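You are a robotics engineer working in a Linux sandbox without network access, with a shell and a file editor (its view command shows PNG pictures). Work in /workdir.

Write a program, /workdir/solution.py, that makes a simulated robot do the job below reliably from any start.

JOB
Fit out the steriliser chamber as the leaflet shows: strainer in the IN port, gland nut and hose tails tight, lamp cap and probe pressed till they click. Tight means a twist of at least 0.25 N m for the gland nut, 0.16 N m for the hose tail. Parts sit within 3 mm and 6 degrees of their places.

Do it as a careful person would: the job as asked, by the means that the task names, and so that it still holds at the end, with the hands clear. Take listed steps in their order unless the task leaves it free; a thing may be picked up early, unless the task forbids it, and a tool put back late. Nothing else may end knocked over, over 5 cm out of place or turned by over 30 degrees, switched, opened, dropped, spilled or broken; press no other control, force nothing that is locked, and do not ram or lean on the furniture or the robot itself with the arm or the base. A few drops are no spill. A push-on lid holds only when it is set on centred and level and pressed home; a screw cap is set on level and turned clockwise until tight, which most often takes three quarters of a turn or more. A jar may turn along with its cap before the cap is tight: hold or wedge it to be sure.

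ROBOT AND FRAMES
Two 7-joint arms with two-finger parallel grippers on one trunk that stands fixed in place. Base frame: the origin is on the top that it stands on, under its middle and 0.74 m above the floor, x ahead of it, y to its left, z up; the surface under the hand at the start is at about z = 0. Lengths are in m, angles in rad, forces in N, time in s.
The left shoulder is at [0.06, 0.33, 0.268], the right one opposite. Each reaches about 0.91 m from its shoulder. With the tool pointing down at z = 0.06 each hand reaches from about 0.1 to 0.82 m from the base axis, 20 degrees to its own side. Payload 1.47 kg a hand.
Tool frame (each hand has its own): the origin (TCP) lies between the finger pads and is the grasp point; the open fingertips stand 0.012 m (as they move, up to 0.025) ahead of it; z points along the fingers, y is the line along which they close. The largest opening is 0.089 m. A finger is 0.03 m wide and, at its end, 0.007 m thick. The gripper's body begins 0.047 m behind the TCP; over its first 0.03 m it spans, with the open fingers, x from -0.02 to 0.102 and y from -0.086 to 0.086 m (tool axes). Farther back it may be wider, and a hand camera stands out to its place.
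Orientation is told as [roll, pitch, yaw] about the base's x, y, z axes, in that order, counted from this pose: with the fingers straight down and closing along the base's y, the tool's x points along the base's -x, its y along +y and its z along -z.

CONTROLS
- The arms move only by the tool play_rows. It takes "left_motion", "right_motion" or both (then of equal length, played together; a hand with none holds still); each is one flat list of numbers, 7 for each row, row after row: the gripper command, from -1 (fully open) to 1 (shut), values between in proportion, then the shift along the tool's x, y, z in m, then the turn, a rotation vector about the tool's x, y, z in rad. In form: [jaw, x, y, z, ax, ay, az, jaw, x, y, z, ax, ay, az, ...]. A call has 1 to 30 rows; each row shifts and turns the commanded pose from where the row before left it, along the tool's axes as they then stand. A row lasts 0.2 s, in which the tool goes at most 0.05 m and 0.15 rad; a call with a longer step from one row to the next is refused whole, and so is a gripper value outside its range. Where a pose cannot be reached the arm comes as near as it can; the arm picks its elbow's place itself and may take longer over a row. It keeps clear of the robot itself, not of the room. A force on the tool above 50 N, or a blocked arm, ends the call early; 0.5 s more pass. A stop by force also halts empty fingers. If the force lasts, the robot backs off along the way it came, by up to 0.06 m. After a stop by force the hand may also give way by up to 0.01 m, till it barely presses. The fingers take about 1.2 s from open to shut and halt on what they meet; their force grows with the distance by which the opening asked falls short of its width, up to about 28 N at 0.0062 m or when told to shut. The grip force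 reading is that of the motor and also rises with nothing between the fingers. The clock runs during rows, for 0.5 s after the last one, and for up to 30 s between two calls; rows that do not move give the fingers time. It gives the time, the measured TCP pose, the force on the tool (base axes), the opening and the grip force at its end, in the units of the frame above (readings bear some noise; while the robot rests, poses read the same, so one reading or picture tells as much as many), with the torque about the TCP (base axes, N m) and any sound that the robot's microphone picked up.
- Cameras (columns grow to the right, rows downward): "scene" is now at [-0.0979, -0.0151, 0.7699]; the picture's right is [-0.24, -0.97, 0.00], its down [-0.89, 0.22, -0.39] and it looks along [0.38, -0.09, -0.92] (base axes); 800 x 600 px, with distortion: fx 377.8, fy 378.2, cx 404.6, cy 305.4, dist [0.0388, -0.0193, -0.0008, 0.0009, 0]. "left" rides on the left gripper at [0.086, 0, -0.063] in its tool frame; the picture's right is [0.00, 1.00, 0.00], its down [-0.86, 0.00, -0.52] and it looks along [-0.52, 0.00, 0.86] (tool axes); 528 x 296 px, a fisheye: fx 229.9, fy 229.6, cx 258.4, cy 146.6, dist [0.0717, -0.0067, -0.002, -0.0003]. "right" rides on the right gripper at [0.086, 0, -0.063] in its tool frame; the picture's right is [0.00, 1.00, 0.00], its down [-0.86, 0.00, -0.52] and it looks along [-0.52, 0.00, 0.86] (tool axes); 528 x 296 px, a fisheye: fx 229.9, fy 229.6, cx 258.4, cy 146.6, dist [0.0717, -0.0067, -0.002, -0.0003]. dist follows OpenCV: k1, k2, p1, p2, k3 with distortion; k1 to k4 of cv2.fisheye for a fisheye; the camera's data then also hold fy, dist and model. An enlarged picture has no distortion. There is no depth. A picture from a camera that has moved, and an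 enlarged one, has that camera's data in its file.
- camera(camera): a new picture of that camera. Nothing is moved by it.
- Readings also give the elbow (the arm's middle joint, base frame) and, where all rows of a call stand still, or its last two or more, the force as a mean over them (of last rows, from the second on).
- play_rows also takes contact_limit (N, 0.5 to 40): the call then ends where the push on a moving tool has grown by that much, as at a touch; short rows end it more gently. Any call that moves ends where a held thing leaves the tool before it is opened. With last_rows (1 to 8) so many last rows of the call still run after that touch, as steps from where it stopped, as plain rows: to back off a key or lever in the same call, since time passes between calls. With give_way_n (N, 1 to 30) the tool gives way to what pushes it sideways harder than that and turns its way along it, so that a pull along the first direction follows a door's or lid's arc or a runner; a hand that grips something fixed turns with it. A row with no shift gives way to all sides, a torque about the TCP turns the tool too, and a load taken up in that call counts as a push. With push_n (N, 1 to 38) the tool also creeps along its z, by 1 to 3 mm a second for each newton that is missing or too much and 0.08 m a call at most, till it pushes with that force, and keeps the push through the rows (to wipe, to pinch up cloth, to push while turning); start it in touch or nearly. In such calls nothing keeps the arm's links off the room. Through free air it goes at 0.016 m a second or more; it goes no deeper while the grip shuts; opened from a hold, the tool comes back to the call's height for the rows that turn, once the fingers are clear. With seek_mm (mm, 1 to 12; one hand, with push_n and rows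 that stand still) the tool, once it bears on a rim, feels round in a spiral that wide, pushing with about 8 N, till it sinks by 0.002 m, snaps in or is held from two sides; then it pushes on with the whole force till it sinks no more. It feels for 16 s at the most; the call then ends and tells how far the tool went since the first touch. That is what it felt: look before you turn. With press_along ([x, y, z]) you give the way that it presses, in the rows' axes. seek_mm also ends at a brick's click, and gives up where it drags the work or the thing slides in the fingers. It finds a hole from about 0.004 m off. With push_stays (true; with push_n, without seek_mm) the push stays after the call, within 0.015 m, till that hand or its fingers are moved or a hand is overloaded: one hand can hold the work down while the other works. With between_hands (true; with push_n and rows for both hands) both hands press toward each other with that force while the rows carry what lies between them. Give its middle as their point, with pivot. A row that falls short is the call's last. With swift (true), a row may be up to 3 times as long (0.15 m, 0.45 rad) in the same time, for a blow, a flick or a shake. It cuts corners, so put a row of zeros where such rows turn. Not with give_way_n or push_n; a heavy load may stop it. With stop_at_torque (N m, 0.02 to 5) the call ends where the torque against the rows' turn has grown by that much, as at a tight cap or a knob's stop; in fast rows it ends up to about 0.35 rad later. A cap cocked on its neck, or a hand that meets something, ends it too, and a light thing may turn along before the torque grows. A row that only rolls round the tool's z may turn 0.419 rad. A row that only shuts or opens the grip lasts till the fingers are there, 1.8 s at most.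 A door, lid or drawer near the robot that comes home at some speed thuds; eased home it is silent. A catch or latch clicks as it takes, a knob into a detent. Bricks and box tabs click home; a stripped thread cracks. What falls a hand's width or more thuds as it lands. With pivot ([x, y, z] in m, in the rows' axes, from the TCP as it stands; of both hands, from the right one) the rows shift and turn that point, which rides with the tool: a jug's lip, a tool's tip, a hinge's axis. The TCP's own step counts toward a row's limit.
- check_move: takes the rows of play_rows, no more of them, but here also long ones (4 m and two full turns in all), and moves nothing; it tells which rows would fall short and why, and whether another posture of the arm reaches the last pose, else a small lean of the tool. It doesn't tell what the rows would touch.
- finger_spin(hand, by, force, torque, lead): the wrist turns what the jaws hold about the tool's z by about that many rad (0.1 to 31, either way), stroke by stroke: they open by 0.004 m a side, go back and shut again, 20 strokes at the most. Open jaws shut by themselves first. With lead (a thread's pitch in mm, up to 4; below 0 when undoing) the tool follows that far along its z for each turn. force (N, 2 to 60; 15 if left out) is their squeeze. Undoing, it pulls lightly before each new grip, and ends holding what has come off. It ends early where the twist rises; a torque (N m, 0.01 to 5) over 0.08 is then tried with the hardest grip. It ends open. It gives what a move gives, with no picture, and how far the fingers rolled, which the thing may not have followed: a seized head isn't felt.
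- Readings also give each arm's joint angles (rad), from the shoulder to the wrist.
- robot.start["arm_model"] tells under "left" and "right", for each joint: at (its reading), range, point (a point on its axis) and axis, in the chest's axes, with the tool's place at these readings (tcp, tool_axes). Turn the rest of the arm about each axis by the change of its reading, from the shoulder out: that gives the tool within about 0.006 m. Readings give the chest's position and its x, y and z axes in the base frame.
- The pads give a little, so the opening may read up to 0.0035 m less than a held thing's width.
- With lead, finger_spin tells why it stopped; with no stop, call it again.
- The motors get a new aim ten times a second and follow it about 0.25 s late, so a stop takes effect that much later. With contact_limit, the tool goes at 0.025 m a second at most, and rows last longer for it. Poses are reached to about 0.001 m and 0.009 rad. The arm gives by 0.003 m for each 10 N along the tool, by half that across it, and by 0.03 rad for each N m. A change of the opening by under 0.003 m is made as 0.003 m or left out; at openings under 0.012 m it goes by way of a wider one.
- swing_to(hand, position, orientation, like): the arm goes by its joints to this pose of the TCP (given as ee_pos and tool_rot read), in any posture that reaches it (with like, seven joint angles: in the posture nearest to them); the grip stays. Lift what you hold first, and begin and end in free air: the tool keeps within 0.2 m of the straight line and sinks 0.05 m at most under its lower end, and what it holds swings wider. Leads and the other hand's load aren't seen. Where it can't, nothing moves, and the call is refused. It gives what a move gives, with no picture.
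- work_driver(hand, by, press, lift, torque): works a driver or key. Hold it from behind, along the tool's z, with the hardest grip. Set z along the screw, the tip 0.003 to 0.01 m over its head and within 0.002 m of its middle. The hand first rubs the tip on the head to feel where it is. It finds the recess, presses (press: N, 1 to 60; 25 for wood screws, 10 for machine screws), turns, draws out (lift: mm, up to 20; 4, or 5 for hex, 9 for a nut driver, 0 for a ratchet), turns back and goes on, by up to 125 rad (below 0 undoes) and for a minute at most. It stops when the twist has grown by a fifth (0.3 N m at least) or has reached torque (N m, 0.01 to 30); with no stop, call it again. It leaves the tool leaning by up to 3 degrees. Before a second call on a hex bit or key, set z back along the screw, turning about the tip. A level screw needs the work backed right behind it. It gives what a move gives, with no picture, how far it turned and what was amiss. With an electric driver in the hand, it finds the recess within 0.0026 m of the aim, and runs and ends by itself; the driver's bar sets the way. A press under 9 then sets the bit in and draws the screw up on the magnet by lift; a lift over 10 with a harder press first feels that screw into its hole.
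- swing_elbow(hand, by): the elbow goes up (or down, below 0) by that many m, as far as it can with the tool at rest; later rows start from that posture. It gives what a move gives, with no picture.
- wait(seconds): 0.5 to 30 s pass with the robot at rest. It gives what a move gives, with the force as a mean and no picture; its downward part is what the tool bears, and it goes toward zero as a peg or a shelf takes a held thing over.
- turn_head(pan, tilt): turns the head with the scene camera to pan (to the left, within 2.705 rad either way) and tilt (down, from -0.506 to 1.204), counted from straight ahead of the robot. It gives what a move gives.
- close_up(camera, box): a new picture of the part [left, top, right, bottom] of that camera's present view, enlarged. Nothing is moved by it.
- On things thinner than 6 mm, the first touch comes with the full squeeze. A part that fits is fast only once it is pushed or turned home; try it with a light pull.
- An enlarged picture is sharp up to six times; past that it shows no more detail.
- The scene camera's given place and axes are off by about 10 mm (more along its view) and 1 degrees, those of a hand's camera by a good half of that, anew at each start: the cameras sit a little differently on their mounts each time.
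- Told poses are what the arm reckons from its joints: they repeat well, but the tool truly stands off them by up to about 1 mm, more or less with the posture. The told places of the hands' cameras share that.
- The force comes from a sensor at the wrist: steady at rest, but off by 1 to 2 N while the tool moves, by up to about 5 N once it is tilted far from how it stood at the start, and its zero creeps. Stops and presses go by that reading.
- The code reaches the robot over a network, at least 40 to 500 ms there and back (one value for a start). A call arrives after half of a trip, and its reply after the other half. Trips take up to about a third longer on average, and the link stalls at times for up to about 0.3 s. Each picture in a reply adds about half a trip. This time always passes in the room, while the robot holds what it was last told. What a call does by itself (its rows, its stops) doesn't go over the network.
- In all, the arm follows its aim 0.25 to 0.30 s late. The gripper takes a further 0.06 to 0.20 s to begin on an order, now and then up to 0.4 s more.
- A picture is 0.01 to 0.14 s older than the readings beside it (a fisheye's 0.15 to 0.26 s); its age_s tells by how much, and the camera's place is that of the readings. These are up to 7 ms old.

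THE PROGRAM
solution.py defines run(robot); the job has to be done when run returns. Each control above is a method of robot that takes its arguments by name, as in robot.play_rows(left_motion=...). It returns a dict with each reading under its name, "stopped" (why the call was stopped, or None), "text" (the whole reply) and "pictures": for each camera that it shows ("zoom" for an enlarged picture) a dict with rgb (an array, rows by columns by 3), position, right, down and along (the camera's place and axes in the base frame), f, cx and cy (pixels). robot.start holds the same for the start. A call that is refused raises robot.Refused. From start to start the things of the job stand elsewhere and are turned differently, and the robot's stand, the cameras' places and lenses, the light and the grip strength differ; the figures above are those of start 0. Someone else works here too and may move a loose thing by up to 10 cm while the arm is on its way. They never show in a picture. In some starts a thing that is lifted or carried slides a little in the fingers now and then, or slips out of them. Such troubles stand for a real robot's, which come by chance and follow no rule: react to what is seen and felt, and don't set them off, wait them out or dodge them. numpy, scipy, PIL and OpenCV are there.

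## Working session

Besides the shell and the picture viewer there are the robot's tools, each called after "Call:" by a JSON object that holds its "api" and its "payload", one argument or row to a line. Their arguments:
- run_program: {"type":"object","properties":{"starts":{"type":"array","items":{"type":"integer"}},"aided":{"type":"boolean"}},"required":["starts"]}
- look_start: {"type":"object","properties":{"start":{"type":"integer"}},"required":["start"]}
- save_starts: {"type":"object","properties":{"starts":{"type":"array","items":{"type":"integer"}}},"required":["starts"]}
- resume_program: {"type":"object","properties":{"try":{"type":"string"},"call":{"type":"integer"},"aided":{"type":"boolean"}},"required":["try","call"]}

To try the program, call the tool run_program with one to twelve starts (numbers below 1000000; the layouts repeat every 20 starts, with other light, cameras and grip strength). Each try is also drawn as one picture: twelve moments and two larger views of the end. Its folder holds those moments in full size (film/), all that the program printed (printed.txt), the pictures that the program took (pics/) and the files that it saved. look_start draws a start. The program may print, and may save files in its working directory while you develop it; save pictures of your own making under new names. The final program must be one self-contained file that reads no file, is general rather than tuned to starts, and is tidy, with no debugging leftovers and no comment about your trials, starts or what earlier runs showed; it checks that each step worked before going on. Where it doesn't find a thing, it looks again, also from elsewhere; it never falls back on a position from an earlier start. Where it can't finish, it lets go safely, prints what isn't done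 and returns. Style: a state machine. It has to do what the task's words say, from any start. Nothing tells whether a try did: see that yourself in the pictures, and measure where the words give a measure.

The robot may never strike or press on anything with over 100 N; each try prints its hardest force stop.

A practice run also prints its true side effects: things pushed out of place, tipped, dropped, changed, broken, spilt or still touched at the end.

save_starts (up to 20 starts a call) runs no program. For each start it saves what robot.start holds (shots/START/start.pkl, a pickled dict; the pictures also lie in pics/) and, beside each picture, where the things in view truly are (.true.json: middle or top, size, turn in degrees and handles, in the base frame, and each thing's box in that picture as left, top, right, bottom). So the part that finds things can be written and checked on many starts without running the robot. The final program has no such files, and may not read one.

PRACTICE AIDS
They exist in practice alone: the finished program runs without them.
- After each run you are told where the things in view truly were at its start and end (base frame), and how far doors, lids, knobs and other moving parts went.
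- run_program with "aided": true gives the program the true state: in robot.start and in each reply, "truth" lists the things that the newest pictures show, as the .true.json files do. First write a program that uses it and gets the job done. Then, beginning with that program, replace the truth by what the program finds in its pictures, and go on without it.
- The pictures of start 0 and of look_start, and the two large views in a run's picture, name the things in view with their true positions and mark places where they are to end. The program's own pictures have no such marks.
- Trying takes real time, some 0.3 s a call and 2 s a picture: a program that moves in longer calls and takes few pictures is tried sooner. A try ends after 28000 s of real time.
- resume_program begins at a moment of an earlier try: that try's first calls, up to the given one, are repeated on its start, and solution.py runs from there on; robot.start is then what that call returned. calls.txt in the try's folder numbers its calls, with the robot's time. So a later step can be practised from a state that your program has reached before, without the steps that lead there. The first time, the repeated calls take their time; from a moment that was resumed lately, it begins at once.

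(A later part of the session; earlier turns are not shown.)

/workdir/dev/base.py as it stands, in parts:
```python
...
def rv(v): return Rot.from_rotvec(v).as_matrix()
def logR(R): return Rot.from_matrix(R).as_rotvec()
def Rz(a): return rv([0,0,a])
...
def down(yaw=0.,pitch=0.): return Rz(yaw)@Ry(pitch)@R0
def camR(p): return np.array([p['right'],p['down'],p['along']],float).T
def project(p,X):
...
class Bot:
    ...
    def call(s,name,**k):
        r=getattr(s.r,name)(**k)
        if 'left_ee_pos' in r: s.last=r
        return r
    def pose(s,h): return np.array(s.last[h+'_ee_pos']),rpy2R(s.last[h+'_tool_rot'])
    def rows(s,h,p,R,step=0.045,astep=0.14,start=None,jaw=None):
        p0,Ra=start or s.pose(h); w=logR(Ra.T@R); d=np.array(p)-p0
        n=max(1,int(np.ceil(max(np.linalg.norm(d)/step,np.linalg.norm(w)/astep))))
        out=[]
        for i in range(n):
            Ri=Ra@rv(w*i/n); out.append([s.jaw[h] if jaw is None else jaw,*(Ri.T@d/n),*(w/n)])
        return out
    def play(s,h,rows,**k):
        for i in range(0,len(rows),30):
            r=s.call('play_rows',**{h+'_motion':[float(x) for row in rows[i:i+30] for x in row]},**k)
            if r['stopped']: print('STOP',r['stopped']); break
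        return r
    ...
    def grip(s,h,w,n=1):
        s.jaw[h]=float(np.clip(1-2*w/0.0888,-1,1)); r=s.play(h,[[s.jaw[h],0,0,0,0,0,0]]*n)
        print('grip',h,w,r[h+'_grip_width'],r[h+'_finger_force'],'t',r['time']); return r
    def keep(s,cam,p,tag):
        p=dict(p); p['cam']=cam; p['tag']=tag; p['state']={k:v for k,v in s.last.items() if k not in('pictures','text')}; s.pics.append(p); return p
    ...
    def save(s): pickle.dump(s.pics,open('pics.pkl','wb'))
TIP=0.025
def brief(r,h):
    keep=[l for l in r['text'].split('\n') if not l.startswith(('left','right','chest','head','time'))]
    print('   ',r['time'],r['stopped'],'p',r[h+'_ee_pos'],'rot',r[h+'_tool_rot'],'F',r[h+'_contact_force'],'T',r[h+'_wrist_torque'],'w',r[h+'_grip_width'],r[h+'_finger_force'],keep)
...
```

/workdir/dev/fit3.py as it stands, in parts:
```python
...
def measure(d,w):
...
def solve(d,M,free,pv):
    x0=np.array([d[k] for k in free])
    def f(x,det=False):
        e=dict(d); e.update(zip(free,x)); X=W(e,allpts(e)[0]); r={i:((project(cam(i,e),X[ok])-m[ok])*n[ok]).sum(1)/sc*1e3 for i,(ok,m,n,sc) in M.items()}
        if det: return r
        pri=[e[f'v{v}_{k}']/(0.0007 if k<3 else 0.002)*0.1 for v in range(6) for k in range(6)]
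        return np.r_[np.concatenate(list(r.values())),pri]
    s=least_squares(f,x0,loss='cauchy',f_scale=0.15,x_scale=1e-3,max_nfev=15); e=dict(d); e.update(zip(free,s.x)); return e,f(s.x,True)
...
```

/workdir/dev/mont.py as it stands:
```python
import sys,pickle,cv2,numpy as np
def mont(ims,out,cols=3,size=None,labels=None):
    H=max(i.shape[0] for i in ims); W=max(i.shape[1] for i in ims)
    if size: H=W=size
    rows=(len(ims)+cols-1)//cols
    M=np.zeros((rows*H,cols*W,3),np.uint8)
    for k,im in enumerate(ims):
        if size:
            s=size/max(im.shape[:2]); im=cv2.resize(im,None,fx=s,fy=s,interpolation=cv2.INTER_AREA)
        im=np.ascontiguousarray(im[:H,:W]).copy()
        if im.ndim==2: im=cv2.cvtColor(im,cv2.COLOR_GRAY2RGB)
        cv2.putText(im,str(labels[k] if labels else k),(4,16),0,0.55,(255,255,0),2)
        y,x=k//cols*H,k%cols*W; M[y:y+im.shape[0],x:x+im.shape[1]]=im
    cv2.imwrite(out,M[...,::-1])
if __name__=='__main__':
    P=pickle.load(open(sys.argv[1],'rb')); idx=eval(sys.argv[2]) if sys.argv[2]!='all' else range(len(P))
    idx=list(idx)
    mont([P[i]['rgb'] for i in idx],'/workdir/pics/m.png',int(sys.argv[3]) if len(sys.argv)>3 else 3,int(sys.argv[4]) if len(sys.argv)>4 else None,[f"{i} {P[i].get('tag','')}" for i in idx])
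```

Call:
{"api": "run_program", "payload": {
  "starts": [0,20,40,60],
  "aided": true
}}

```text
start 0: the program ran to its end; ended at 30 s after 28 calls; force stops 0; side effects: none; picture: runs/006_start0/film.png
truly, at the start (base frame, m): quartz sleeve middle [0.315, 0.234, 0.056], turned -81.0 degrees; sleeve seal middle [0.164, 0.012, 0.004], turned -90.0 degrees; purple lamp middle [0.324, 0.18, 0.065], turned -81.0 degrees; inlet strainer middle [0.093, 0.019, 0.016], turned 146.0 degrees; gland nut middle [0.183, -0.458, 0.011], turned 147.0 degrees; lamp cap middle [0.29, -0.334, 0.016], turned 112.0 degrees; hose tail middle [0.334, -0.213, 0.016], turned -102.0 degrees; hose tail middle [0.192, -0.082, 0.016], turned -137.0 degrees; temperature probe middle [0.417, 0.341, 0.01], turned 9.0 degrees; leaflet middle [0.536, -0.012, 0.133], turned -90.0 degrees; lamp block middle [0.327, 0.16, 0.014], turned -81.0 degrees
truly, at the end (base frame, m): quartz sleeve middle [0.315, 0.234, 0.056], turned -81.0 degrees; sleeve seal middle [0.164, 0.012, 0.004], turned -90.0 degrees; purple lamp middle [0.324, 0.18, 0.065], turned -81.0 degrees; inlet strainer middle [0.093, 0.019, 0.016], turned 146.0 degrees; gland nut middle [0.183, -0.458, 0.011], turned 147.0 degrees; lamp cap middle [0.29, -0.334, 0.016], turned 112.0 degrees; hose tail middle [0.334, -0.213, 0.016], turned -102.0 degrees; hose tail middle [0.192, -0.082, 0.016], turned -137.0 degrees; temperature probe middle [0.417, 0.341, 0.01], turned 9.0 degrees; leaflet middle [0.536, -0.012, 0.133], turned -90.0 degrees; lamp block middle [0.327, 0.16, 0.014], turned -81.0 degrees
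[0. 0. 0.] off [0.  0.1 0. ] [0. 0. 0.] 0.9
[1. 0. 0.] off [0.  0.6 0.3] [0. 0. 0.] 1.9
[1. 0. 0.] off [-0.2  0.6  0.2] [0. 0. 0.] 2.9
[0.3 0.  0. ] off [-0.5  0.6  0.2] [0. 0. 0.] 3.9
[0.3 0.  0. ] off [-0.8  0.6  0.2] [0. 0. 0.] 4.9
[0. 0. 0.] off [-0.8  0.6  0.2] [0. 0. 0.] 5.9
[-1.  0.  0.] off [0.2 0.6 0.2] [0. 0. 0.] 6.9
[-1.  0.  0.] off [0.3 0.5 0.3] [0. 0. 0.] 7.8
[-0.3  0.   0. ] off [-0.3  0.1  0.3] [0. 0. 0.] 8.8
[0. 1. 0.] off [-0.5  0.3  0.5] [0. 0. 0.] 9.8
[0. 1. 0.] off [0.2 0.6 0.5] [0. 0. 0.] 10.8
[0.  0.3 0. ] off [0.1 0.2 0.5] [0. 0. 0.] 11.8
[ 0.  -0.3  0. ] off [0.1 0.5 0.5] [0. 0. 0.] 12.8
[ 0. -1.  0.] off [0.5 0.4 0.6] [0. 0. 0.] 13.8
[0. 0. 5.] off [ 0.2 -0.2 -0.1] [0. 0. 0.] 14.8
[0. 0. 5.] off [ 0.2 -0.   0.5] [0. 0. 0.] 15.8
[0. 0. 1.] off [0.2 0.2 0.5] [0. 0. 0.] 16.7
[ 0.  0. -5.] off [ 0.5 -0.   0. ] [0. 0. 0.] 17.7
[ 0.  0. -5.] off [0.6 0.1 0. ] [0. 0. 0.] 18.7
[0. 0. 5.] off [-0.2 -0.2  0.4] [ 2.  2. -0.] 19.7
[20.  0.  0.] off [ 0.  -0.4  0.9] [ 0. -2. -0.] 20.7
[-20.   0.   0.] off [-0.2 -0.9  0.3] [-0.  2. -0.] 21.7
[20.  0.  0.] off [0.6 0.1 0.1] [0. 0. 0.] 22.8
[-20.   0.   0.] off [-0.4  0.2  0. ] [-0.  2. -0.] 23.8
still
[20.  0.  0.] off [-0.8  0.4  0.5] [0. 0. 0.] 25.4
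[-20.   0.   0.] off [-0.1  0.1  0.1] [0. 0. 0.] 27.0
[20.  0.  0.] off [-0.4 -0.4  0.1] [0. 0. 0.] 28.6
[-20.   0.   0.] off [-0.4  0.3  0. ] [0. 0. 0.] 30.2

start 20: the program ran to its end; ended at 34 s after 28 calls; force stops 0; side effects: none; picture: runs/006_start20/film.png
truly, at the start (base frame, m): quartz sleeve middle [0.315, 0.235, 0.056], turned -81.0 degrees; sleeve seal middle [0.164, 0.012, 0.004], turned -90.0 degrees; purple lamp middle [0.324, 0.18, 0.065], turned -81.0 degrees; inlet strainer middle [0.093, 0.019, 0.016], turned 146.0 degrees; gland nut middle [0.183, -0.458, 0.011], turned 147.0 degrees; lamp cap middle [0.29, -0.334, 0.016], turned 112.0 degrees; hose tail middle [0.334, -0.213, 0.016], turned -102.0 degrees; hose tail middle [0.192, -0.082, 0.016], turned -137.0 degrees; temperature probe middle [0.417, 0.341, 0.01], turned 9.0 degrees; lamp block middle [0.327, 0.16, 0.014], turned -81.0 degrees; leaflet middle [0.536, -0.012, 0.133], turned -90.0 degrees; thread tape middle [0.57, 0.38, 0.008], turned -90.0 degrees
truly, at the end (base frame, m): quartz sleeve middle [0.315, 0.235, 0.056], turned -81.0 degrees; sleeve seal middle [0.164, 0.012, 0.004], turned -90.0 degrees; purple lamp middle [0.324, 0.18, 0.065], turned -81.0 degrees; inlet strainer middle [0.093, 0.019, 0.016], turned 146.0 degrees; gland nut middle [0.183, -0.458, 0.011], turned 147.0 degrees; lamp cap middle [0.29, -0.334, 0.016], turned 112.0 degrees; hose tail middle [0.334, -0.213, 0.016], turned -102.0 degrees; hose tail middle [0.192, -0.082, 0.016], turned -137.0 degrees; temperature probe middle [0.417, 0.341, 0.01], turned 9.0 degrees; lamp block middle [0.327, 0.16, 0.014], turned -81.0 degrees; leaflet middle [0.536, -0.012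, 0.133], turned -90.0 degrees; thread tape middle [0.57, 0.38, 0.008], turned -90.0 degrees
[0. 0. 0.] off [0. 0. 0.] [0. 0. 0.] 1.0
[1. 0. 0.] off [-0.1  0.3  0. ] [0. 0. 0.] 2.1
[1. 0. 0.] off [-0.   0.4 -0.2] [0. 0. 0.] 3.2
[0.3 0.  0. ] off [-0.3  0.4 -0.2] [0. 0. 0.] 4.3
[0.3 0.  0. ] off [-0.6  0.4 -0.2] [0. 0. 0.] 5.4
[0. 0. 0.] off [-0.6  0.4 -0.2] [0. 0. 0.] 6.5
[-1.  0.  0.] off [ 0.4  0.4 -0.2] [0. 0. 0.] 7.6
[-1.  0.  0.] off [ 0.4  0.3 -0.1] [0. 0. 0.] 8.7
[-0.3  0.   0. ] off [-0.4 -0.2 -0.2] [0. 0. 0.] 9.9
[0. 1. 0.] off [-0.5 -0.  -0. ] [0. 0. 0.] 11.0
[0. 1. 0.] off [0.1 0.3 0.1] [0. 0. 0.] 12.1
[0.  0.3 0. ] off [ 0.1 -0.1  0.1] [0. 0. 0.] 13.2
[ 0.  -0.3  0. ] off [0.1 0.2 0.1] [0. 0. 0.] 14.3
[ 0. -1.  0.] off [0.3 0.1 0.1] [0. 0. 0.] 15.4
[0. 0. 5.] off [-0.3  0.3  0.1] [-0. -1.  0.] 16.5
[0. 0. 5.] off [0.1 0.  0.4] [0. 0. 0.] 17.7
[0. 0. 1.] off [0.3 0.4 0.2] [0. 0. 0.] 18.8
[ 0.  0. -5.] off [ 0.1  0.3 -0. ] [-0. -1.  0.] 19.9
[ 0.  0. -5.] off [ 0.4  0.1 -0.3] [0. 0. 0.] 21.0
[0. 0. 5.] off [-0.2  0.3 -0.4] [-0. -1.  0.] 22.1
[20.  0.  0.] off [-0.2 -0.3 -0.2] [-0. -1.  0.] 23.2
[-20.   0.   0.] off [-0.4  0.5 -0.5] [0. 0. 0.] 24.3
[20.  0.  0.] off [-0.5 -0.3 -0.1] [-0. -1.  0.] 25.4
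[-20.   0.   0.] off [-0.4  0.  -0.4] [-2. -0.  0.] 26.6
still
[20.  0.  0.] off [-0.  -0.4 -0.4] [0. 0. 0.] 28.3
[-20.   0.   0.] off [-0.1 -0.3 -0.6] [-0. -1.  0.] 30.0
[20.  0.  0.] off [ 0.1  0.2 -0.2] [0. 0. 0.] 31.7
[-20.   0.   0.] off [-0.4  0.4 -0.5] [-0. -1.  0.] 33.4

start 40: the program ran to its end; ended at 27 s after 28 calls; force stops 0; side effects: none; picture: runs/006_start40/film.png
truly, at the start (base frame, m): quartz sleeve middle [0.315, 0.234, 0.056], turned -81.0 degrees; sleeve seal middle [0.164, 0.012, 0.004], turned -90.0 degrees; purple lamp middle [0.324, 0.18, 0.065], turned -81.0 degrees; inlet strainer middle [0.093, 0.019, 0.016], turned 146.0 degrees; gland nut middle [0.183, -0.458, 0.011], turned 147.0 degrees; lamp cap middle [0.29, -0.334, 0.016], turned 112.0 degrees; hose tail middle [0.334, -0.213, 0.016], turned -102.0 degrees; hose tail middle [0.192, -0.082, 0.016], turned -137.0 degrees; temperature probe middle [0.417, 0.341, 0.01], turned 9.0 degrees; lamp block middle [0.327, 0.16, 0.014], turned -81.0 degrees; leaflet middle [0.536, -0.012, 0.133], turned -90.0 degrees
truly, at the end (base frame, m): quartz sleeve middle [0.315, 0.234, 0.056], turned -81.0 degrees; sleeve seal middle [0.164, 0.012, 0.004], turned -90.0 degrees; purple lamp middle [0.324, 0.18, 0.065], turned -81.0 degrees; inlet strainer middle [0.093, 0.019, 0.016], turned 146.0 degrees; gland nut middle [0.183, -0.458, 0.011], turned 147.0 degrees; lamp cap middle [0.29, -0.334, 0.016], turned 112.0 degrees; hose tail middle [0.334, -0.213, 0.016], turned -102.0 degrees; hose tail middle [0.192, -0.082, 0.016], turned -137.0 degrees; temperature probe middle [0.417, 0.341, 0.01], turned 9.0 degrees; lamp block middle [0.327, 0.16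, 0.014], turned -81.0 degrees; leaflet middle [0.536, -0.012, 0.133], turned -90.0 degrees
[0. 0. 0.] off [-0.1  0.1  0. ] [0. 0. 0.] 0.8
[1. 0. 0.] off [0.1 0.5 0.3] [0. 0. 0.] 1.7
[1. 0. 0.] off [0.2 0.5 0.2] [0. 0. 0.] 2.5
[0.3 0.  0. ] off [-0.2  0.4  0.1] [0. 0. 0.] 3.4
[0.3 0.  0. ] off [-0.5  0.4  0.1] [0. 0. 0.] 4.3
[0. 0. 0.] off [-0.5  0.4  0.1] [0. 0. 0.] 5.2
[-1.  0.  0.] off [0.5 0.4 0.1] [0. 0. 0.] 6.1
[-1.  0.  0.] off [0.6 0.4 0.2] [0. 0. 0.] 7.0
[-0.3  0.   0. ] off [-0.1  0.3  0.2] [0. 0. 0.] 7.9
[0. 1. 0.] off [-0.5  0.2  0.3] [0. 0. 0.] 8.7
[0. 1. 0.] off [0.4 0.4 0.2] [0. 0. 0.] 9.7
[0.  0.3 0. ] off [ 0.4 -0.   0.2] [0. 0. 0.] 10.5
[ 0.  -0.3  0. ] off [0.4 0.3 0.2] [0. 0. 0.] 11.4
[ 0. -1.  0.] off [0.8 0.2 0.5] [0. 0. 0.] 12.3
[0. 0. 5.] off [0.1 0.2 0. ] [0. 0. 0.] 13.2
[0. 0. 5.] off [-0.5  0.2 -0.1] [0. 0. 0.] 14.0
[0. 0. 1.] off [-0.4  0.2  0. ] [0. 0. 0.] 14.9
[ 0.  0. -5.] off [ 0.1 -0.1 -0.1] [0. 0. 0.] 15.8
[ 0.  0. -5.] off [-0.1 -0.2 -0.3] [0. 0. 0.] 16.6
[0. 0. 5.] off [-0.3 -0.4  0. ] [0. 0. 0.] 17.5
[20.  0.  0.] off [ 0.3 -0.3  0.1] [ 0. -2.  0.] 18.4
[-20.   0.   0.] off [-0.4 -0.3  0.1] [0. 2. 0.] 19.2
[20.  0.  0.] off [ 0.  -0.2  0.2] [ 0. -2.  0.] 20.1
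[-20.   0.   0.] off [0.1 0.  0.2] [0. 2. 0.] 21.0
still
[20.  0.  0.] off [-0.5  0.4  0.2] [0. 0. 0.] 22.5
[-20.   0.   0.] off [0.1 0.2 0.5] [0. 0. 0.] 23.9
[20.  0.  0.] off [ 0.  -0.1  0.5] [0. 0. 0.] 25.4
[-20.   0.   0.] off [ 0.3 -0.1  0.6] [0. 0. 0.] 26.9

start 60: the program ran to its end; ended at 33 s after 28 calls; force stops 0; side effects: none; picture: runs/006_start60/film.png
truly, at the start (base frame, m): quartz sleeve middle [0.315, 0.234, 0.056], turned -81.0 degrees; sleeve seal middle [0.164, 0.012, 0.004], turned -90.0 degrees; purple lamp middle [0.324, 0.18, 0.065], turned -81.0 degrees; inlet strainer middle [0.093, 0.019, 0.016], turned 146.0 degrees; gland nut middle [0.183, -0.458, 0.011], turned 147.0 degrees; lamp cap middle [0.29, -0.334, 0.016], turned 112.0 degrees; hose tail middle [0.334, -0.213, 0.016], turned -102.0 degrees; hose tail middle [0.192, -0.082, 0.016], turned -137.0 degrees; temperature probe middle [0.417, 0.341, 0.01], turned 9.0 degrees; leaflet middle [0.536, -0.012, 0.133], turned -90.0 degrees; lamp block middle [0.327, 0.16, 0.014], turned -81.0 degrees; parts box middle [0.58, -0.53, 0.058], turned -96.0 degrees
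truly, at the end (base frame, m): quartz sleeve middle [0.315, 0.234, 0.056], turned -81.0 degrees; sleeve seal middle [0.164, 0.012, 0.004], turned -90.0 degrees; purple lamp middle [0.324, 0.18, 0.065], turned -81.0 degrees; inlet strainer middle [0.093, 0.019, 0.016], turned 146.0 degrees; gland nut middle [0.183, -0.458, 0.011], turned 147.0 degrees; lamp cap middle [0.29, -0.334, 0.016], turned 112.0 degrees; hose tail middle [0.334, -0.213, 0.016], turned -102.0 degrees; hose tail middle [0.192, -0.082, 0.016], turned -137.0 degrees; temperature probe middle [0.417, 0.341, 0.01], turned 9.0 degrees; leaflet middle [0.536, -0.012, 0.133], turned -90.0 degrees; lamp block middle [0.327, 0.16, 0.014], turned -81.0 degrees; parts box middle [0.58, -0.53, 0.058], turned -96.0 degrees
[0. 0. 0.] off [ 0.   0.1 -0. ] [0. 0. 0.] 0.9
[1. 0. 0.] off [0.1 0.2 0.3] [0. 0. 0.] 2.0
[1. 0. 0.] off [0.2 0.2 0.4] [0. 0. 0.] 3.2
[0.3 0.  0. ] off [-0.2  0.2  0.3] [0. 0. 0.] 4.3
[0.3 0.  0. ] off [-0.5  0.2  0.3] [0. 0. 0.] 5.4
[0. 0. 0.] off [-0.5  0.2  0.3] [0. 0. 0.] 6.5
[-1.  0.  0.] off [0.5 0.2 0.3] [0. 0. 0.] 7.5
[-1.  0.  0.] off [-0.1  0.3 -0. ] [0. 0. 0.] 8.7
[-0.3  0.   0. ] off [0.3 0.3 0.1] [0. 0. 0.] 9.8
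[0. 1. 0.] off [0.4 0.3 0.3] [0. 0. 0.] 10.8
[0. 1. 0.] off [0.3 0.2 0.3] [0. 0. 0.] 11.9
[0.  0.3 0. ] off [ 0.3 -0.1  0.3] [0. 0. 0.] 13.0
[ 0.  -0.3  0. ] off [0.3 0.2 0.3] [0. 0. 0.] 14.1
[ 0. -1.  0.] off [0.3 0.1 0.2] [0. 0. 0.] 15.3
[0. 0. 5.] off [-0.1 -0.   0.1] [-0.  2.  0.] 16.4
[0. 0. 5.] off [-0.2  0.2  0.6] [0. 0. 0.] 17.4
[0. 0. 1.] off [-0.1  0.6  0.5] [0. 0. 0.] 18.6
[ 0.  0. -5.] off [0.2 0.4 0.4] [0. 0. 0.] 19.6
[ 0.  0. -5.] off [ 0.2  0.4 -0.2] [-2.  0.  0.] 20.7
[0. 0. 5.] off [ 0.3  0.2 -0.2] [-0.  2.  0.] 21.8
[20.  0.  0.] off [ 0.1 -0.3 -0. ] [-2. -2. -2.] 22.9
[-20.   0.   0.] off [0.3 0.5 0.2] [-0.  4.  0.] 23.9
[20.  0.  0.] off [-0.1 -0.4 -0.1] [-0. -1.  0.] 25.0
[-20.   0.   0.] off [-0.1 -0.7  0.5] [-0.  4.  0.] 26.1
still
[20.  0.  0.] off [-0.5  0.3  0.2] [0. 0. 0.] 27.8
[-20.   0.   0.] off [ 0.1 -0.3  0.2] [0. 0. 0.] 29.5
[20.  0.  0.] off [-0.1 -0.   0.3] [0. 0. 0.] 31.2
[-20.   0.   0.] off [ 0.5 -0.6  0.4] [0. 0. 0.] 32.9
```

```bash
cd /workdir; ls -ld --time-style=full-iso runs/*|tail -4; paste $(ls -d runs/*|tail -4|head -2|sed 's/$/\/printed.txt/') | expand -t 64
```

```text
drwxr-xr-x 4 agent agent 4096 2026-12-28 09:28:15.655113919 +0000 runs/006_start0
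drwxr-xr-x 4 agent agent 4096 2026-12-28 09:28:22.919113593 +0000 runs/006_start20
drwxr-xr-x 4 agent agent 4096 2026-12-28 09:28:08.407114245 +0000 runs/006_start40
drwxr-xr-x 4 agent agent 4096 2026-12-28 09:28:22.327113620 +0000 runs/006_start60
[0. 0. 0.] off [0.  0.1 0. ] [0. 0. 0.] 0.9                     [0. 0. 0.] off [0. 0. 0.] [0. 0. 0.] 1.0
[1. 0. 0.] off [0.  0.6 0.3] [0. 0. 0.] 1.9                     [1. 0. 0.] off [-0.1  0.3  0. ] [0. 0. 0.] 2.1
[1. 0. 0.] off [-0.2  0.6  0.2] [0. 0. 0.] 2.9                  [1. 0. 0.] off [-0.   0.4 -0.2] [0. 0. 0.] 3.2
[0.3 0.  0. ] off [-0.5  0.6  0.2] [0. 0. 0.] 3.9               [0.3 0.  0. ] off [-0.3  0.4 -0.2] [0. 0. 0.] 4.3
[0.3 0.  0. ] off [-0.8  0.6  0.2] [0. 0. 0.] 4.9               [0.3 0.  0. ] off [-0.6  0.4 -0.2] [0. 0. 0.] 5.4
[0. 0. 0.] off [-0.8  0.6  0.2] [0. 0. 0.] 5.9                  [0. 0. 0.] off [-0.6  0.4 -0.2] [0. 0. 0.] 6.5
[-1.  0.  0.] off [0.2 0.6 0.2] [0. 0. 0.] 6.9                  [-1.  0.  0.] off [ 0.4  0.4 -0.2] [0. 0. 0.] 7.6
[-1.  0.  0.] off [0.3 0.5 0.3] [0. 0. 0.] 7.8                  [-1.  0.  0.] off [ 0.4  0.3 -0.1] [0. 0. 0.] 8.7
[-0.3  0.   0. ] off [-0.3  0.1  0.3] [0. 0. 0.] 8.8            [-0.3  0.   0. ] off [-0.4 -0.2 -0.2] [0. 0. 0.] 9.9
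[0. 1. 0.] off [-0.5  0.3  0.5] [0. 0. 0.] 9.8                  [0. 1. 0.] off [-0.5 -0.  -0. ] [0. 0. 0.] 11.0
[0. 1. 0.] off [0.2 0.6 0.5] [0. 0. 0.] 10.8                    [0. 1. 0.] off [0.1 0.3 0.1] [0. 0. 0.] 12.1
[0.  0.3 0. ] off [0.1 0.2 0.5] [0. 0. 0.] 11.8                 [0.  0.3 0. ] off [ 0.1 -0.1  0.1] [0. 0. 0.] 13.2
[ 0.  -0.3  0. ] off [0.1 0.5 0.5] [0. 0. 0.] 12.8              [ 0.  -0.3  0. ] off [0.1 0.2 0.1] [0. 0. 0.] 14.3
[ 0. -1.  0.] off [0.5 0.4 0.6] [0. 0. 0.] 13.8                 [ 0. -1.  0.] off [0.3 0.1 0.1] [0. 0. 0.] 15.4
[0. 0. 5.] off [ 0.2 -0.2 -0.1] [0. 0. 0.] 14.8                 [0. 0. 5.] off [-0.3  0.3  0.1] [-0. -1.  0.] 16.5
[0. 0. 5.] off [ 0.2 -0.   0.5] [0. 0. 0.] 15.8                 [0. 0. 5.] off [0.1 0.  0.4] [0. 0. 0.] 17.7
[0. 0. 1.] off [0.2 0.2 0.5] [0. 0. 0.] 16.7                    [0. 0. 1.] off [0.3 0.4 0.2] [0. 0. 0.] 18.8
[ 0.  0. -5.] off [ 0.5 -0.   0. ] [0. 0. 0.] 17.7              [ 0.  0. -5.] off [ 0.1  0.3 -0. ] [-0. -1.  0.] 19.9
[ 0.  0. -5.] off [0.6 0.1 0. ] [0. 0. 0.] 18.7                 [ 0.  0. -5.] off [ 0.4  0.1 -0.3] [0. 0. 0.] 21.0
[0. 0. 5.] off [-0.2 -0.2  0.4] [ 2.  2. -0.] 19.7              [0. 0. 5.] off [-0.2  0.3 -0.4] [-0. -1.  0.] 22.1
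[20.  0.  0.] off [ 0.  -0.4  0.9] [ 0. -2. -0.] 20.7           [20.  0.  0.] off [-0.2 -0.3 -0.2] [-0. -1.  0.] 23.2
[-20.   0.   0.] off [-0.2 -0.9  0.3] [-0.  2. -0.] 21.7        [-20.   0.   0.] off [-0.4  0.5 -0.5] [0. 0. 0.] 24.3
[20.  0.  0.] off [0.6 0.1 0.1] [0. 0. 0.] 22.8                 [20.  0.  0.] off [-0.5 -0.3 -0.1] [-0. -1.  0.] 25.4
[-20.   0.   0.] off [-0.4  0.2  0. ] [-0.  2. -0.] 23.8        [-20.   0.   0.] off [-0.4  0.  -0.4] [-2. -0.  0.] 26.6
still                                                           still
[20.  0.  0.] off [-0.8  0.4  0.5] [0. 0. 0.] 25.4              [20.  0.  0.] off [-0.  -0.4 -0.4] [0. 0. 0.] 28.3
[-20.   0.   0.] off [-0.1  0.1  0.1] [0. 0. 0.] 27.0           [-20.   0.   0.] off [-0.1 -0.3 -0.6] [-0. -1.  0.] 30.0
[20.  0.  0.] off [-0.4 -0.4  0.1] [0. 0. 0.] 28.6              [20.  0.  0.] off [ 0.1  0.2 -0.2] [0. 0. 0.] 31.7
[-20.   0.   0.] off [-0.4  0.3  0. ] [0. 0. 0.] 30.2           [-20.   0.   0.] off [-0.4  0.4 -0.5] [-0. -1.  0.] 33.4
```

```bash
cd /workdir/dev && sed -e '/^base=/,$d' fit3.py > fit4.py && cat >> fit4.py <<'EOF'
D.update(hw=.115,fr=-.085,bk=.05,iy=.08,oy=-.08,px=-.058,c2=0.002)
base=['x','y','yaw','pz','nz','nr','iz','ir','oz','prz','pr']+['c%d'%k for k in range(6)]
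for w in (0.002,0.0012,0.0008):
    M=measure(D,w); D,r=solve(D,M,base,0)
print({k:round(float(D[k])*1e3,2) for k in base}); print([round(float(np.median(np.abs(v))),2) if len(v) else None for v in r.values()])
V=[k for k in K if k[0]=='v']
for w in (0.0008,0.0006):
    M=measure(D,w); D,r=solve(D,M,base+V,0)
print({k:round(float(D[k])*1e3,2) for k in base}); print([round(float(np.median(np.abs(v))),2) if len(v) else None for v in r.values()])
print(np.round(np.array([D[k] for k in V]).reshape(6,6)*1e3,2))
E,r=solve(D,M,base+V+['df'],0); print({k:round(float(E[k])*1e3,2) for k in base+['df']})
E,r=solve(D,M,base+V+['fr','bk','iy','oy','px'],0); print({k:round(float(E[k])*1e3,2) for k in base+['fr','bk','iy','oy','px']})
pickle.dump(D,open('D2.pkl','wb'))
EOF
python3 fit4.py
cat > g2.py <<'EOF'
from base import *
from mont import mont
import json
D=pickle.load(open('D2.pkl','rb')); c=np.array([D['c%d'%k] for k in range(6)])
def corrected(p,c):
    q=dict(p); R=camR(p); q['position']=np.array(p['position'])+R@c[:3]; R=R@rv(c[3:6]); q['right'],q['down'],q['along']=R.T; return q
def load(f):
    p=json.load(open(f[:-4]+'.json')); p['rgb']=cv2.imread(f)[...,::-1].copy(); return p
def ortho(p,X,half,yaw=0,n=400):
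    u,v=np.meshgrid(np.linspace(-half,half,n),np.linspace(-half,half,n)); G=np.stack([u,-v,0*u],-1).reshape(-1,3)@Rz(yaw).T+X
    uv=project(p,G).reshape(n,n,2).astype(np.float32); im=cv2.remap(p['rgb'],uv[...,0],uv[...,1],cv2.INTER_LINEAR); im=(255*(im/255)**0.7).astype(np.uint8)
    for g in np.arange(-30,31,5):
        k=int(round((g/1e3+half)/(2*half)*(n-1)))
        if 0<=k<n: im[::5,k]=im[k,::5]=(255,255,0) if g else (0,255,0)
    return im
if __name__=='__main__':
    P=pickle.load(open('../runs/005_start0/pics.pkl','rb')); d='../runs/004_start0/pics/'
    ims=[ortho(corrected(P[6],c),[0.164,0.012,0.008],0.02),ortho(corrected(P[7],c),[0.164,0.012,0.008],0.02),ortho(corrected(load(d+'025_zoom.png'),c),[0.29,-0.334,0.031],0.02),
     ortho(corrected(load(d+'030_zoom.png'),c),[0.334,-0.213,0.016],0.03,math.radians(-102)),ortho(corrected(load(d+'035_zoom.png'),c),[0.183,-0.458,0.022],0.03)]
    mont(ims,'../pics/m.png',3)
EOF
python3 g2.py
```

```text
{'x': 320.25, 'y': -72.37, 'yaw': -1.97, 'pz': 9.02, 'nz': 103.9, 'nr': 11.8, 'iz': 55.3, 'ir': 6.79, 'oz': 88.99, 'prz': 53.26, 'pr': 3.69, 'c0': -3.69, 'c1': -0.32, 'c2': 2.0, 'c3': 2.71, 'c4': -10.15, 'c5': -5.51}
[0.15, 0.15, 0.11, 0.16, 0.21, 0.2, 0.18, 0.18, 0.23, 0.16, 0.12, 0.16, 0.12, 0.17, 0.13, 0.13, 0.09, 0.1, 0.13, 0.14, 0.15, 0.18, 0.11, 0.14, 0.23, 0.31, 0.45, 0.2, 0.33, 0.49]
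{'x': 319.87, 'y': -72.37, 'yaw': -1.26, 'pz': 9.17, 'nz': 104.18, 'nr': 11.75, 'iz': 55.38, 'ir': 6.67, 'oz': 89.24, 'prz': 53.63, 'pr': 3.6, 'c0': -3.91, 'c1': -0.43, 'c2': 1.67, 'c3': 2.88, 'c4': -9.43, 'c5': -5.7}
[0.11, 0.11, 0.08, 0.14, 0.27, 0.12, 0.09, 0.07, 0.16, 0.19, 0.11, 0.12, 0.06, 0.11, 0.06, 0.1, 0.13, 0.06, 0.07, 0.19, 0.15, 0.12, 0.16, 0.1, 0.17, 0.24, 0.08, 0.11, 0.12, 0.1]
[[ 0.29 -0.15  0.07  0.01  0.95  0.25]
 [ 0.16  0.14 -0.25  0.61 -0.    0.39]
 [ 0.18 -0.03  0.15  0.12  1.54  0.42]
 [ 0.39 -0.2   0.18 -0.21  1.86 -0.3 ]
 [-0.63  0.01 -0.05 -0.14 -1.21  0.12]
 [-0.66  0.22 -0.11  0.   -0.15 -0.83]]
{'x': 319.87, 'y': -72.36, 'yaw': -1.38, 'pz': 9.21, 'nz': 104.17, 'nr': 11.75, 'iz': 55.39, 'ir': 6.67, 'oz': 89.23, 'prz': 53.64, 'pr': 3.6, 'c0': -3.88, 'c1': -0.42, 'c2': 2.32, 'c3': 2.89, 'c4': -9.52, 'c5': -5.57, 'df': -2.27}
{'x': 319.8, 'y': -72.35, 'yaw': -1.2, 'pz': 9.37, 'nz': 104.3, 'nr': 11.76, 'iz': 55.52, 'ir': 6.68, 'oz': 89.32, 'prz': 53.73, 'pr': 3.61, 'c0': -3.91, 'c1': -0.45, 'c2': 1.49, 'c3': 2.69, 'c4': -9.32, 'c5': -5.64, 'fr': -85.01, 'bk': 49.95, 'iy': 80.0, 'oy': -80.08, 'px': -57.98}
```

View /workdir/pics/m.png

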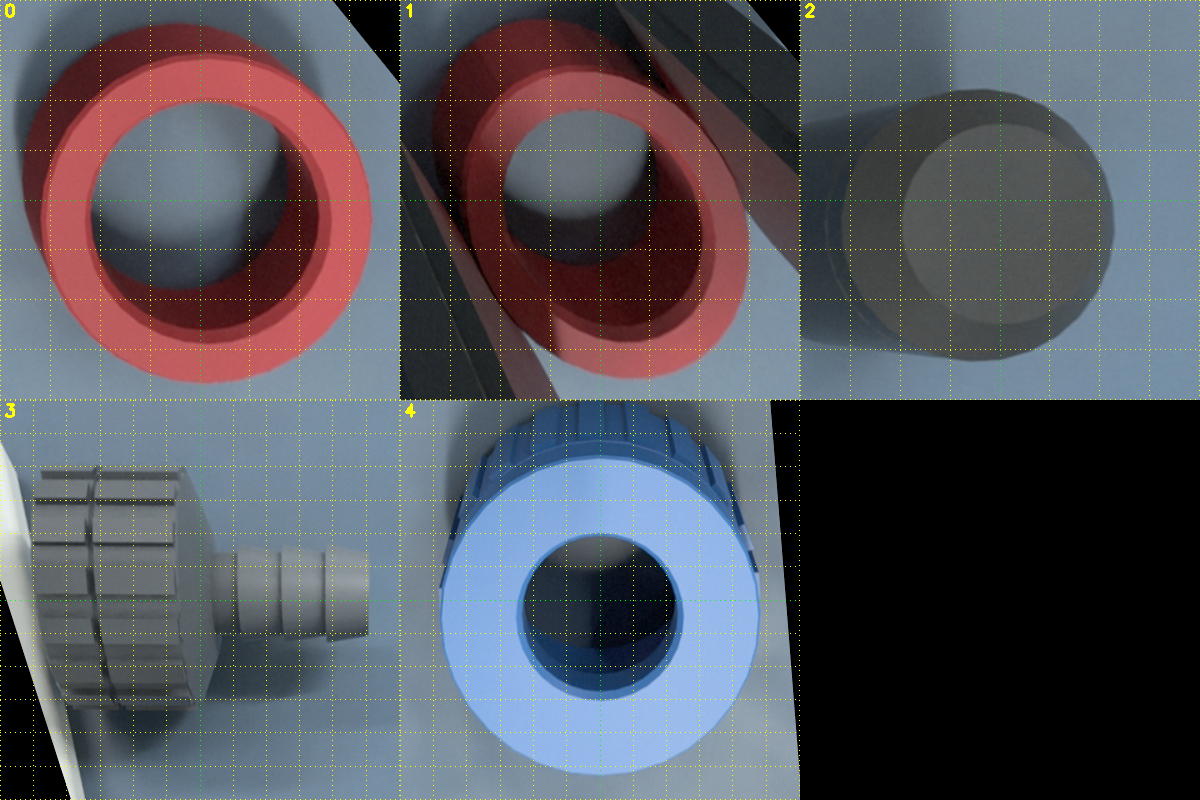

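```bash
cd /workdir/dev && cat >> base.py <<'EOF'
import builtins
_log=None
def print(*a):
    global _log
    if __name__!='base':
        if _log is None: _log=open('log.txt','w')
        builtins.print(*a,file=_log,flush=True)
    else: builtins.print(*a)
class Bot2(Bot):
    def __init__(s,robot,start=0):
        super().__init__(robot); s.cmd={h:s.pose(h) for h in('left','right')}
        s.st=pickle.load(open(f'/workdir/shots/{start}/start.pkl','rb'))
        for h in s.jaw: s.jaw[h]=1-2*s.last[h+'_grip_width']/0.0888
    def model(s,cam):
        p=dict(s.st['pictures'][cam]); t,R=s.pose(cam)
        a=math.radians(31.1); C=np.array([[0,1,0],[-math.cos(a),0,-math.sin(a)],[-math.sin(a),0,math.cos(a)]]).T
        W=R@C; p.update(position=t+R@[0.086,0,-0.063],right=W[:,0],down=W[:,1],along=W[:,2]); return p
    def sync(s,h): s.cmd[h]=s.pose(h)
    def go(s,h,p,R=None,step=0.045,astep=0.14,**k):
        if R is None: R=s.cmd[h][1]
        p=np.array(p,float); r=s.play(h,s.rows(h,p,R,step,astep,start=s.cmd[h]),**k); q,Q=s.pose(h)
        e=logR(Q@R.T)
        s.cmd[h]=(p+0.3*(q-p),rv(0.3*e)@R) if np.linalg.norm(q-p)<0.0025 and not r['stopped'] else (q,Q)
        print('go',h,np.round(p,4),'err',np.round((q-p)*1e3,1),np.round(e,3),'F',r[h+'_contact_force'],'q',r[h+'_joint angles'],'t',r['time'])
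        return r
    def zoom(s,cam,X,rad,tag=''):
        m=s.model(cam); uv=project(m,X)[0]; h=rad/np.linalg.norm(np.array(X)-m['position'])*m['f']
        H,W=m['rgb'].shape[:2]
        box=[int(max(0,uv[0]-h)),int(max(0,uv[1]-h)),int(min(W,uv[0]+h)),int(min(H,uv[1]+h))]
        r=s.call('close_up',camera=cam,box=box); p=s.keep(cam,r['pictures']['zoom'],tag); p['truth']=r.get('truth'); s.save()
        print('zoom',tag,[(t['name'],t['centre'],t['yaw'],t['tilt']) for t in r.get('truth') or [] if np.linalg.norm(np.array(t['centre'])-X)<0.06])
        return p
    def do(s,name,h,**k):
        r=s.call(name,hand=h,**k); brief(r,h); s.sync(h); return r
    def raw(s,h,rows,**k):
        r=s.play(h,[[s.jaw[h],*x] for x in rows],**k); brief(r,h); s.sync(h); return r
    def press(s,h,d,lim,step=0.004,**k):
        n=int(np.ceil(d/step)); return s.raw(h,[[0,0,d/n,0,0,0]]*n,contact_limit=lim,**k)
EOF
cat > e5.py <<'EOF'
def run(robot):
    b=Bot2(robot); h='right'
    C=np.array([0.3200,-0.0724,0]); off=np.array([0.0003,-0.002,0])
    S=np.array([0.164,0.012,0])+off; R=down(-1.0)
    b.go(h,[S[0],S[1],0.07],R)
    b.go(h,[S[0],S[1],0.0012+TIP],R,step=0.02); b.grip(h,0.038); b.grip(h,0.0318);  b.zoom(h,S,0.03,'held')
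    b.go(h,[S[0],S[1],0.17],R); b.go(h,C+[0,0,0.15],R); b.zoom(h,C+[0,0,0.115],0.03,'over')
    b.press(h,0.03,4,0.002); b.zoom(h,C+[0,0,0.11],0.03,'on')
    b.grip(h,0.042); b.go(h,C+[0,0,0.16],R); b.zoom(h,C+[0,0,0.11],0.03,'left')
EOF
cat base.py e5.py > ../solution.py; sed -n 20,30p ../runs/005_start0/calls.txt
```

```text
20 30.7 s close_up
21 31.1 s camera
22 34.0 s play_rows
23 36.4 s play_rows
24 39.2 s play_rows
25 41.5 s play_rows
26 42.9 s play_rows
27 43.2 s close_up
28 44.7 s play_rows
29 46.1 s play_rows
30 47.3 s play_rows
```

Call:
{"api": "resume_program", "payload": {
  "try": "005_start0",
  "call": 26,
  "aided": true
}}

```text
start 0: the program ran to its end; ended at 59 s after 13 calls; force stops 0; side effects: none; picture: runs/007_start0/film.png
truly, at the start (base frame, m): quartz sleeve middle [0.315, 0.234, 0.056], turned -81.0 degrees; sleeve seal middle [0.164, 0.012, 0.004], turned -90.0 degrees; purple lamp middle [0.324, 0.18, 0.065], turned -81.0 degrees; inlet strainer middle [0.093, 0.019, 0.016], turned 146.0 degrees; gland nut middle [0.183, -0.458, 0.011], turned 147.0 degrees; lamp cap middle [0.29, -0.334, 0.016], turned 112.0 degrees; hose tail middle [0.334, -0.213, 0.016], turned -102.0 degrees; hose tail middle [0.192, -0.082, 0.016], turned -137.0 degrees; temperature probe middle [0.417, 0.341, 0.01], turned 9.0 degrees; leaflet middle [0.536, -0.012, 0.133], turned -90.0 degrees; lamp block middle [0.327, 0.16, 0.014], turned -81.0 degrees
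truly, at the end (base frame, m): quartz sleeve middle [0.321, -0.07, 0.068], turned -82.0 degrees; sleeve seal middle [0.32, -0.07, 0.118], turned -90.0 degrees; purple lamp middle [0.324, 0.18, 0.065], turned -81.0 degrees; inlet strainer middle [0.093, 0.019, 0.016], turned 146.0 degrees; gland nut middle [0.183, -0.458, 0.011], turned 147.0 degrees; lamp cap middle [0.29, -0.334, 0.016], turned 112.0 degrees; hose tail middle [0.334, -0.213, 0.016], turned -102.0 degrees; hose tail middle [0.192, -0.082, 0.016], turned -137.0 degrees; temperature probe middle [0.417, 0.341, 0.01], turned 9.0 degrees; leaflet middle [0.536, -0.012, 0.133], turned -90.0 degrees; lamp block middle [0.327, 0.16, 0.014], turned -81.0 degrees; thread tape middle [0.57, 0.38, 0.008], turned -90.0 degrees; pipe tee middle [0.608, 0.474, 0.013], turned -60.0 degrees
```

```bash
cd /workdir; cat > last.sh <<'EOF'
#!/bin/bash
cd /workdir; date; d=$(ls -d runs/*|tail -1); echo $d; sed -e 's/; the commanded pose now lies on the row.s line, as far along as the tool got//g' -e 's/the force on the tool changed by as much as was asked/TOUCH/g' $d/log.txt | grep -v '^STOP' | grep -v "${1:-^go}" | cut -c1-700; tail -1 $d/calls.txt; cd dev; python3 mont.py ../$d/pics.pkl all ${2:-4} ${3:-320}
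EOF
chmod +x last.sh; ./last.sh xx
```

```text
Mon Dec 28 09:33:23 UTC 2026
runs/007_start0
go right [0.1643 0.01   0.07  ] err [0.7 0.4 0. ] [ 0.006 -0.001 -0.005] F [-0.3, 0.2, 0.1] q [0.801, -0.084, 0.48, 2.651, 0.075, 0.562, -0.918] t 43.9
go right [0.1643 0.01   0.0262] err [0.3 0.9 0.6] [ 0.006 -0.001 -0.005] F [-0.3, 0.9, 0.5] q [0.785, 0.079, 0.473, 2.663, -0.089, 0.405, -0.799] t 45.3
grip right 0.038 0.0381 0.1 t 46.7
grip right 0.0318 0.0323 1.2 t 48.1
zoom held [('sleeve seal', [0.164, 0.012, 0.004], -90.0, 0)]
go right [0.1643 0.01   0.17  ] err [-0.5 -0.8 -0.1] [ 0.005 -0.003 -0.004] F [0.1, 0.2, 0.2] q [0.815, -0.353, 0.443, 2.539, 0.188, 0.927, -1.016] t 50.1
go right [ 0.32   -0.0724  0.15  ] err [-1.3  0.  -0.1] [ 0.004 -0.002 -0.   ] F [-0.3, 0.0, 0.4] q [0.614, -0.248, 0.168, 2.538, 0.056, 0.845, -1.403] t 52.5
zoom over [('quartz sleeve', [0.321, -0.07, 0.068], -82.0, 0), ('sleeve seal', [0.318, -0.07, 0.126], -90.0, 0)]
    55.0 stopped in row 7 (right hand): TOUCH p [0.3197, -0.0715, 0.1419] rot [0.004, 0.002, -1.0] F [0.2, 0.4, 0.2] T [-0.03, 0.03, -0.02] w 0.0336 5.5 ["stopped in row 7 (right hand): TOUCH"]
zoom on [('quartz sleeve', [0.321, -0.07, 0.068], -82.0, 0), ('sleeve seal', [0.319, -0.07, 0.12], -89.0, 14)]
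grip right 0.042 0.0424 0.0 t 57.7
go right [ 0.32   -0.0724  0.16  ] err [ 0.6 -0.8  0.8] [-0.004 -0.    -0.   ] F [0.1, 0.2, 0.2] q [0.611, -0.26, 0.166, 2.513, 0.051, 0.888, -1.403] t 58.7
zoom left [('quartz sleeve', [0.321, -0.07, 0.068], -82.0, 0), ('sleeve seal', [0.32, -0.07, 0.118], -90.0, 21)]
39 59.0 s close_up
```

View /workdir/pics/m.png

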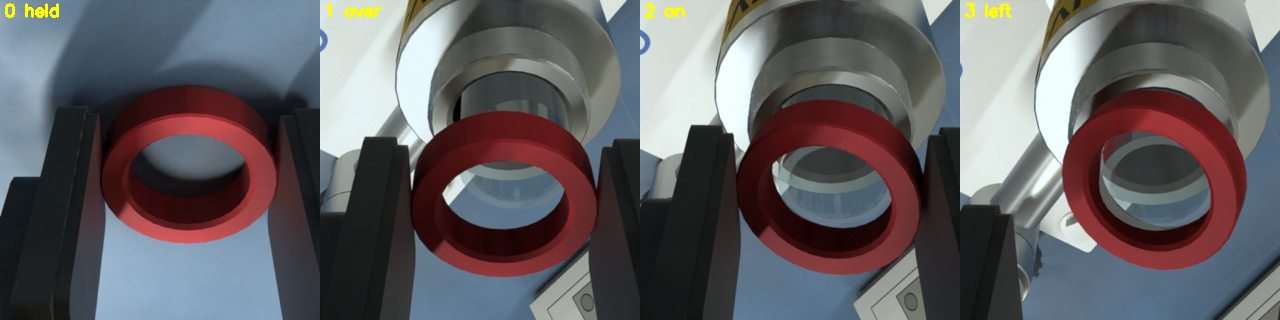

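```bash
cd /workdir/dev && cat ../runs/007_start0/calls.txt | tail -8; cat > e6.py <<'EOF'
def run(robot):
    b=Bot2(robot); h='right'; b.jaw[h]=1-2*0.0318/0.0888
    C=np.array([0.3200,-0.0724,0]); off=np.array([0.0003,-0.002,0])
    R=down(-1.0)
    b.go(h,C+[0.0015,0.0003,0.148],R); b.zoom(h,C+[0,0,0.115],0.03,'over')
    b.press(h,0.02,4,0.002); b.zoom(h,C+[0,0,0.11],0.03,'on')
    b.grip(h,0.042); b.go(h,C+[0,0,0.16],R); b.zoom(h,C+[0,0,0.11],0.03,'left')
    b.grip(h,0.065)
    b.go(h,[0.28,-0.25,0.18],down(-1.3))
    N=np.array([0.183,-0.458,0])+off; R=down(-1.6)
    b.go(h,[0.24,-0.42,0.15],R); b.go(h,N+[0,0,0.1],R)
    b.go(h,N+[0,0,0.006+0.0226],R); b.grip(h,0.0)
    b.go(h,N+[0,0,0.15],R);  b.zoom(h,N+[0,0,0.135],0.04,'nut')
    b.go(h,[0.27,-0.35,0.18],R); b.go(h,C+[0.001,0,0.16],R); b.zoom(h,C+[0,0,0.125],0.045,'over')
EOF
cat base.py e6.py > ../solution.py
```

```text
32 50.1 s play_rows
33 52.5 s play_rows
34 52.7 s close_up
35 55.0 s play_rows
36 55.4 s close_up
37 57.7 s play_rows
38 58.7 s play_rows
39 59.0 s close_up
```

Call:
{"api": "resume_program", "payload": {
  "try": "007_start0",
  "call": 33,
  "aided": true
}}

```text
start 0: the program ran to its end; ended at 77 s after 18 calls; force stops 0; side effects: none; picture: runs/008_start0/film.png
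truly, at the start (base frame, m): quartz sleeve middle [0.315, 0.234, 0.056], turned -81.0 degrees; sleeve seal middle [0.164, 0.012, 0.004], turned -90.0 degrees; purple lamp middle [0.324, 0.18, 0.065], turned -81.0 degrees; inlet strainer middle [0.093, 0.019, 0.016], turned 146.0 degrees; gland nut middle [0.183, -0.458, 0.011], turned 147.0 degrees; lamp cap middle [0.29, -0.334, 0.016], turned 112.0 degrees; hose tail middle [0.334, -0.213, 0.016], turned -102.0 degrees; hose tail middle [0.192, -0.082, 0.016], turned -137.0 degrees; temperature probe middle [0.417, 0.341, 0.01], turned 9.0 degrees; leaflet middle [0.536, -0.012, 0.133], turned -90.0 degrees; lamp block middle [0.327, 0.16, 0.014], turned -81.0 degrees
truly, at the end (base frame, m): quartz sleeve middle [0.32, -0.071, 0.068], turned -83.0 degrees; sleeve seal middle [0.321, -0.071, 0.117], turned -88.0 degrees; purple lamp middle [0.324, 0.18, 0.065], turned -81.0 degrees; inlet strainer middle [0.093, 0.019, 0.016], turned 146.0 degrees; gland nut middle [0.204, -0.402, 0.011], turned 148.0 degrees; lamp cap middle [0.29, -0.334, 0.016], turned 112.0 degrees; hose tail middle [0.334, -0.213, 0.016], turned -102.0 degrees; hose tail middle [0.192, -0.082, 0.016], turned -137.0 degrees; temperature probe middle [0.417, 0.341, 0.01], turned 9.0 degrees; leaflet middle [0.536, -0.012, 0.133], turned -90.0 degrees; lamp block middle [0.327, 0.16, 0.014], turned -81.0 degrees; thread tape middle [0.57, 0.38, 0.008], turned -90.0 degrees; pipe tee middle [0.608, 0.474, 0.013], turned -60.0 degrees
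```

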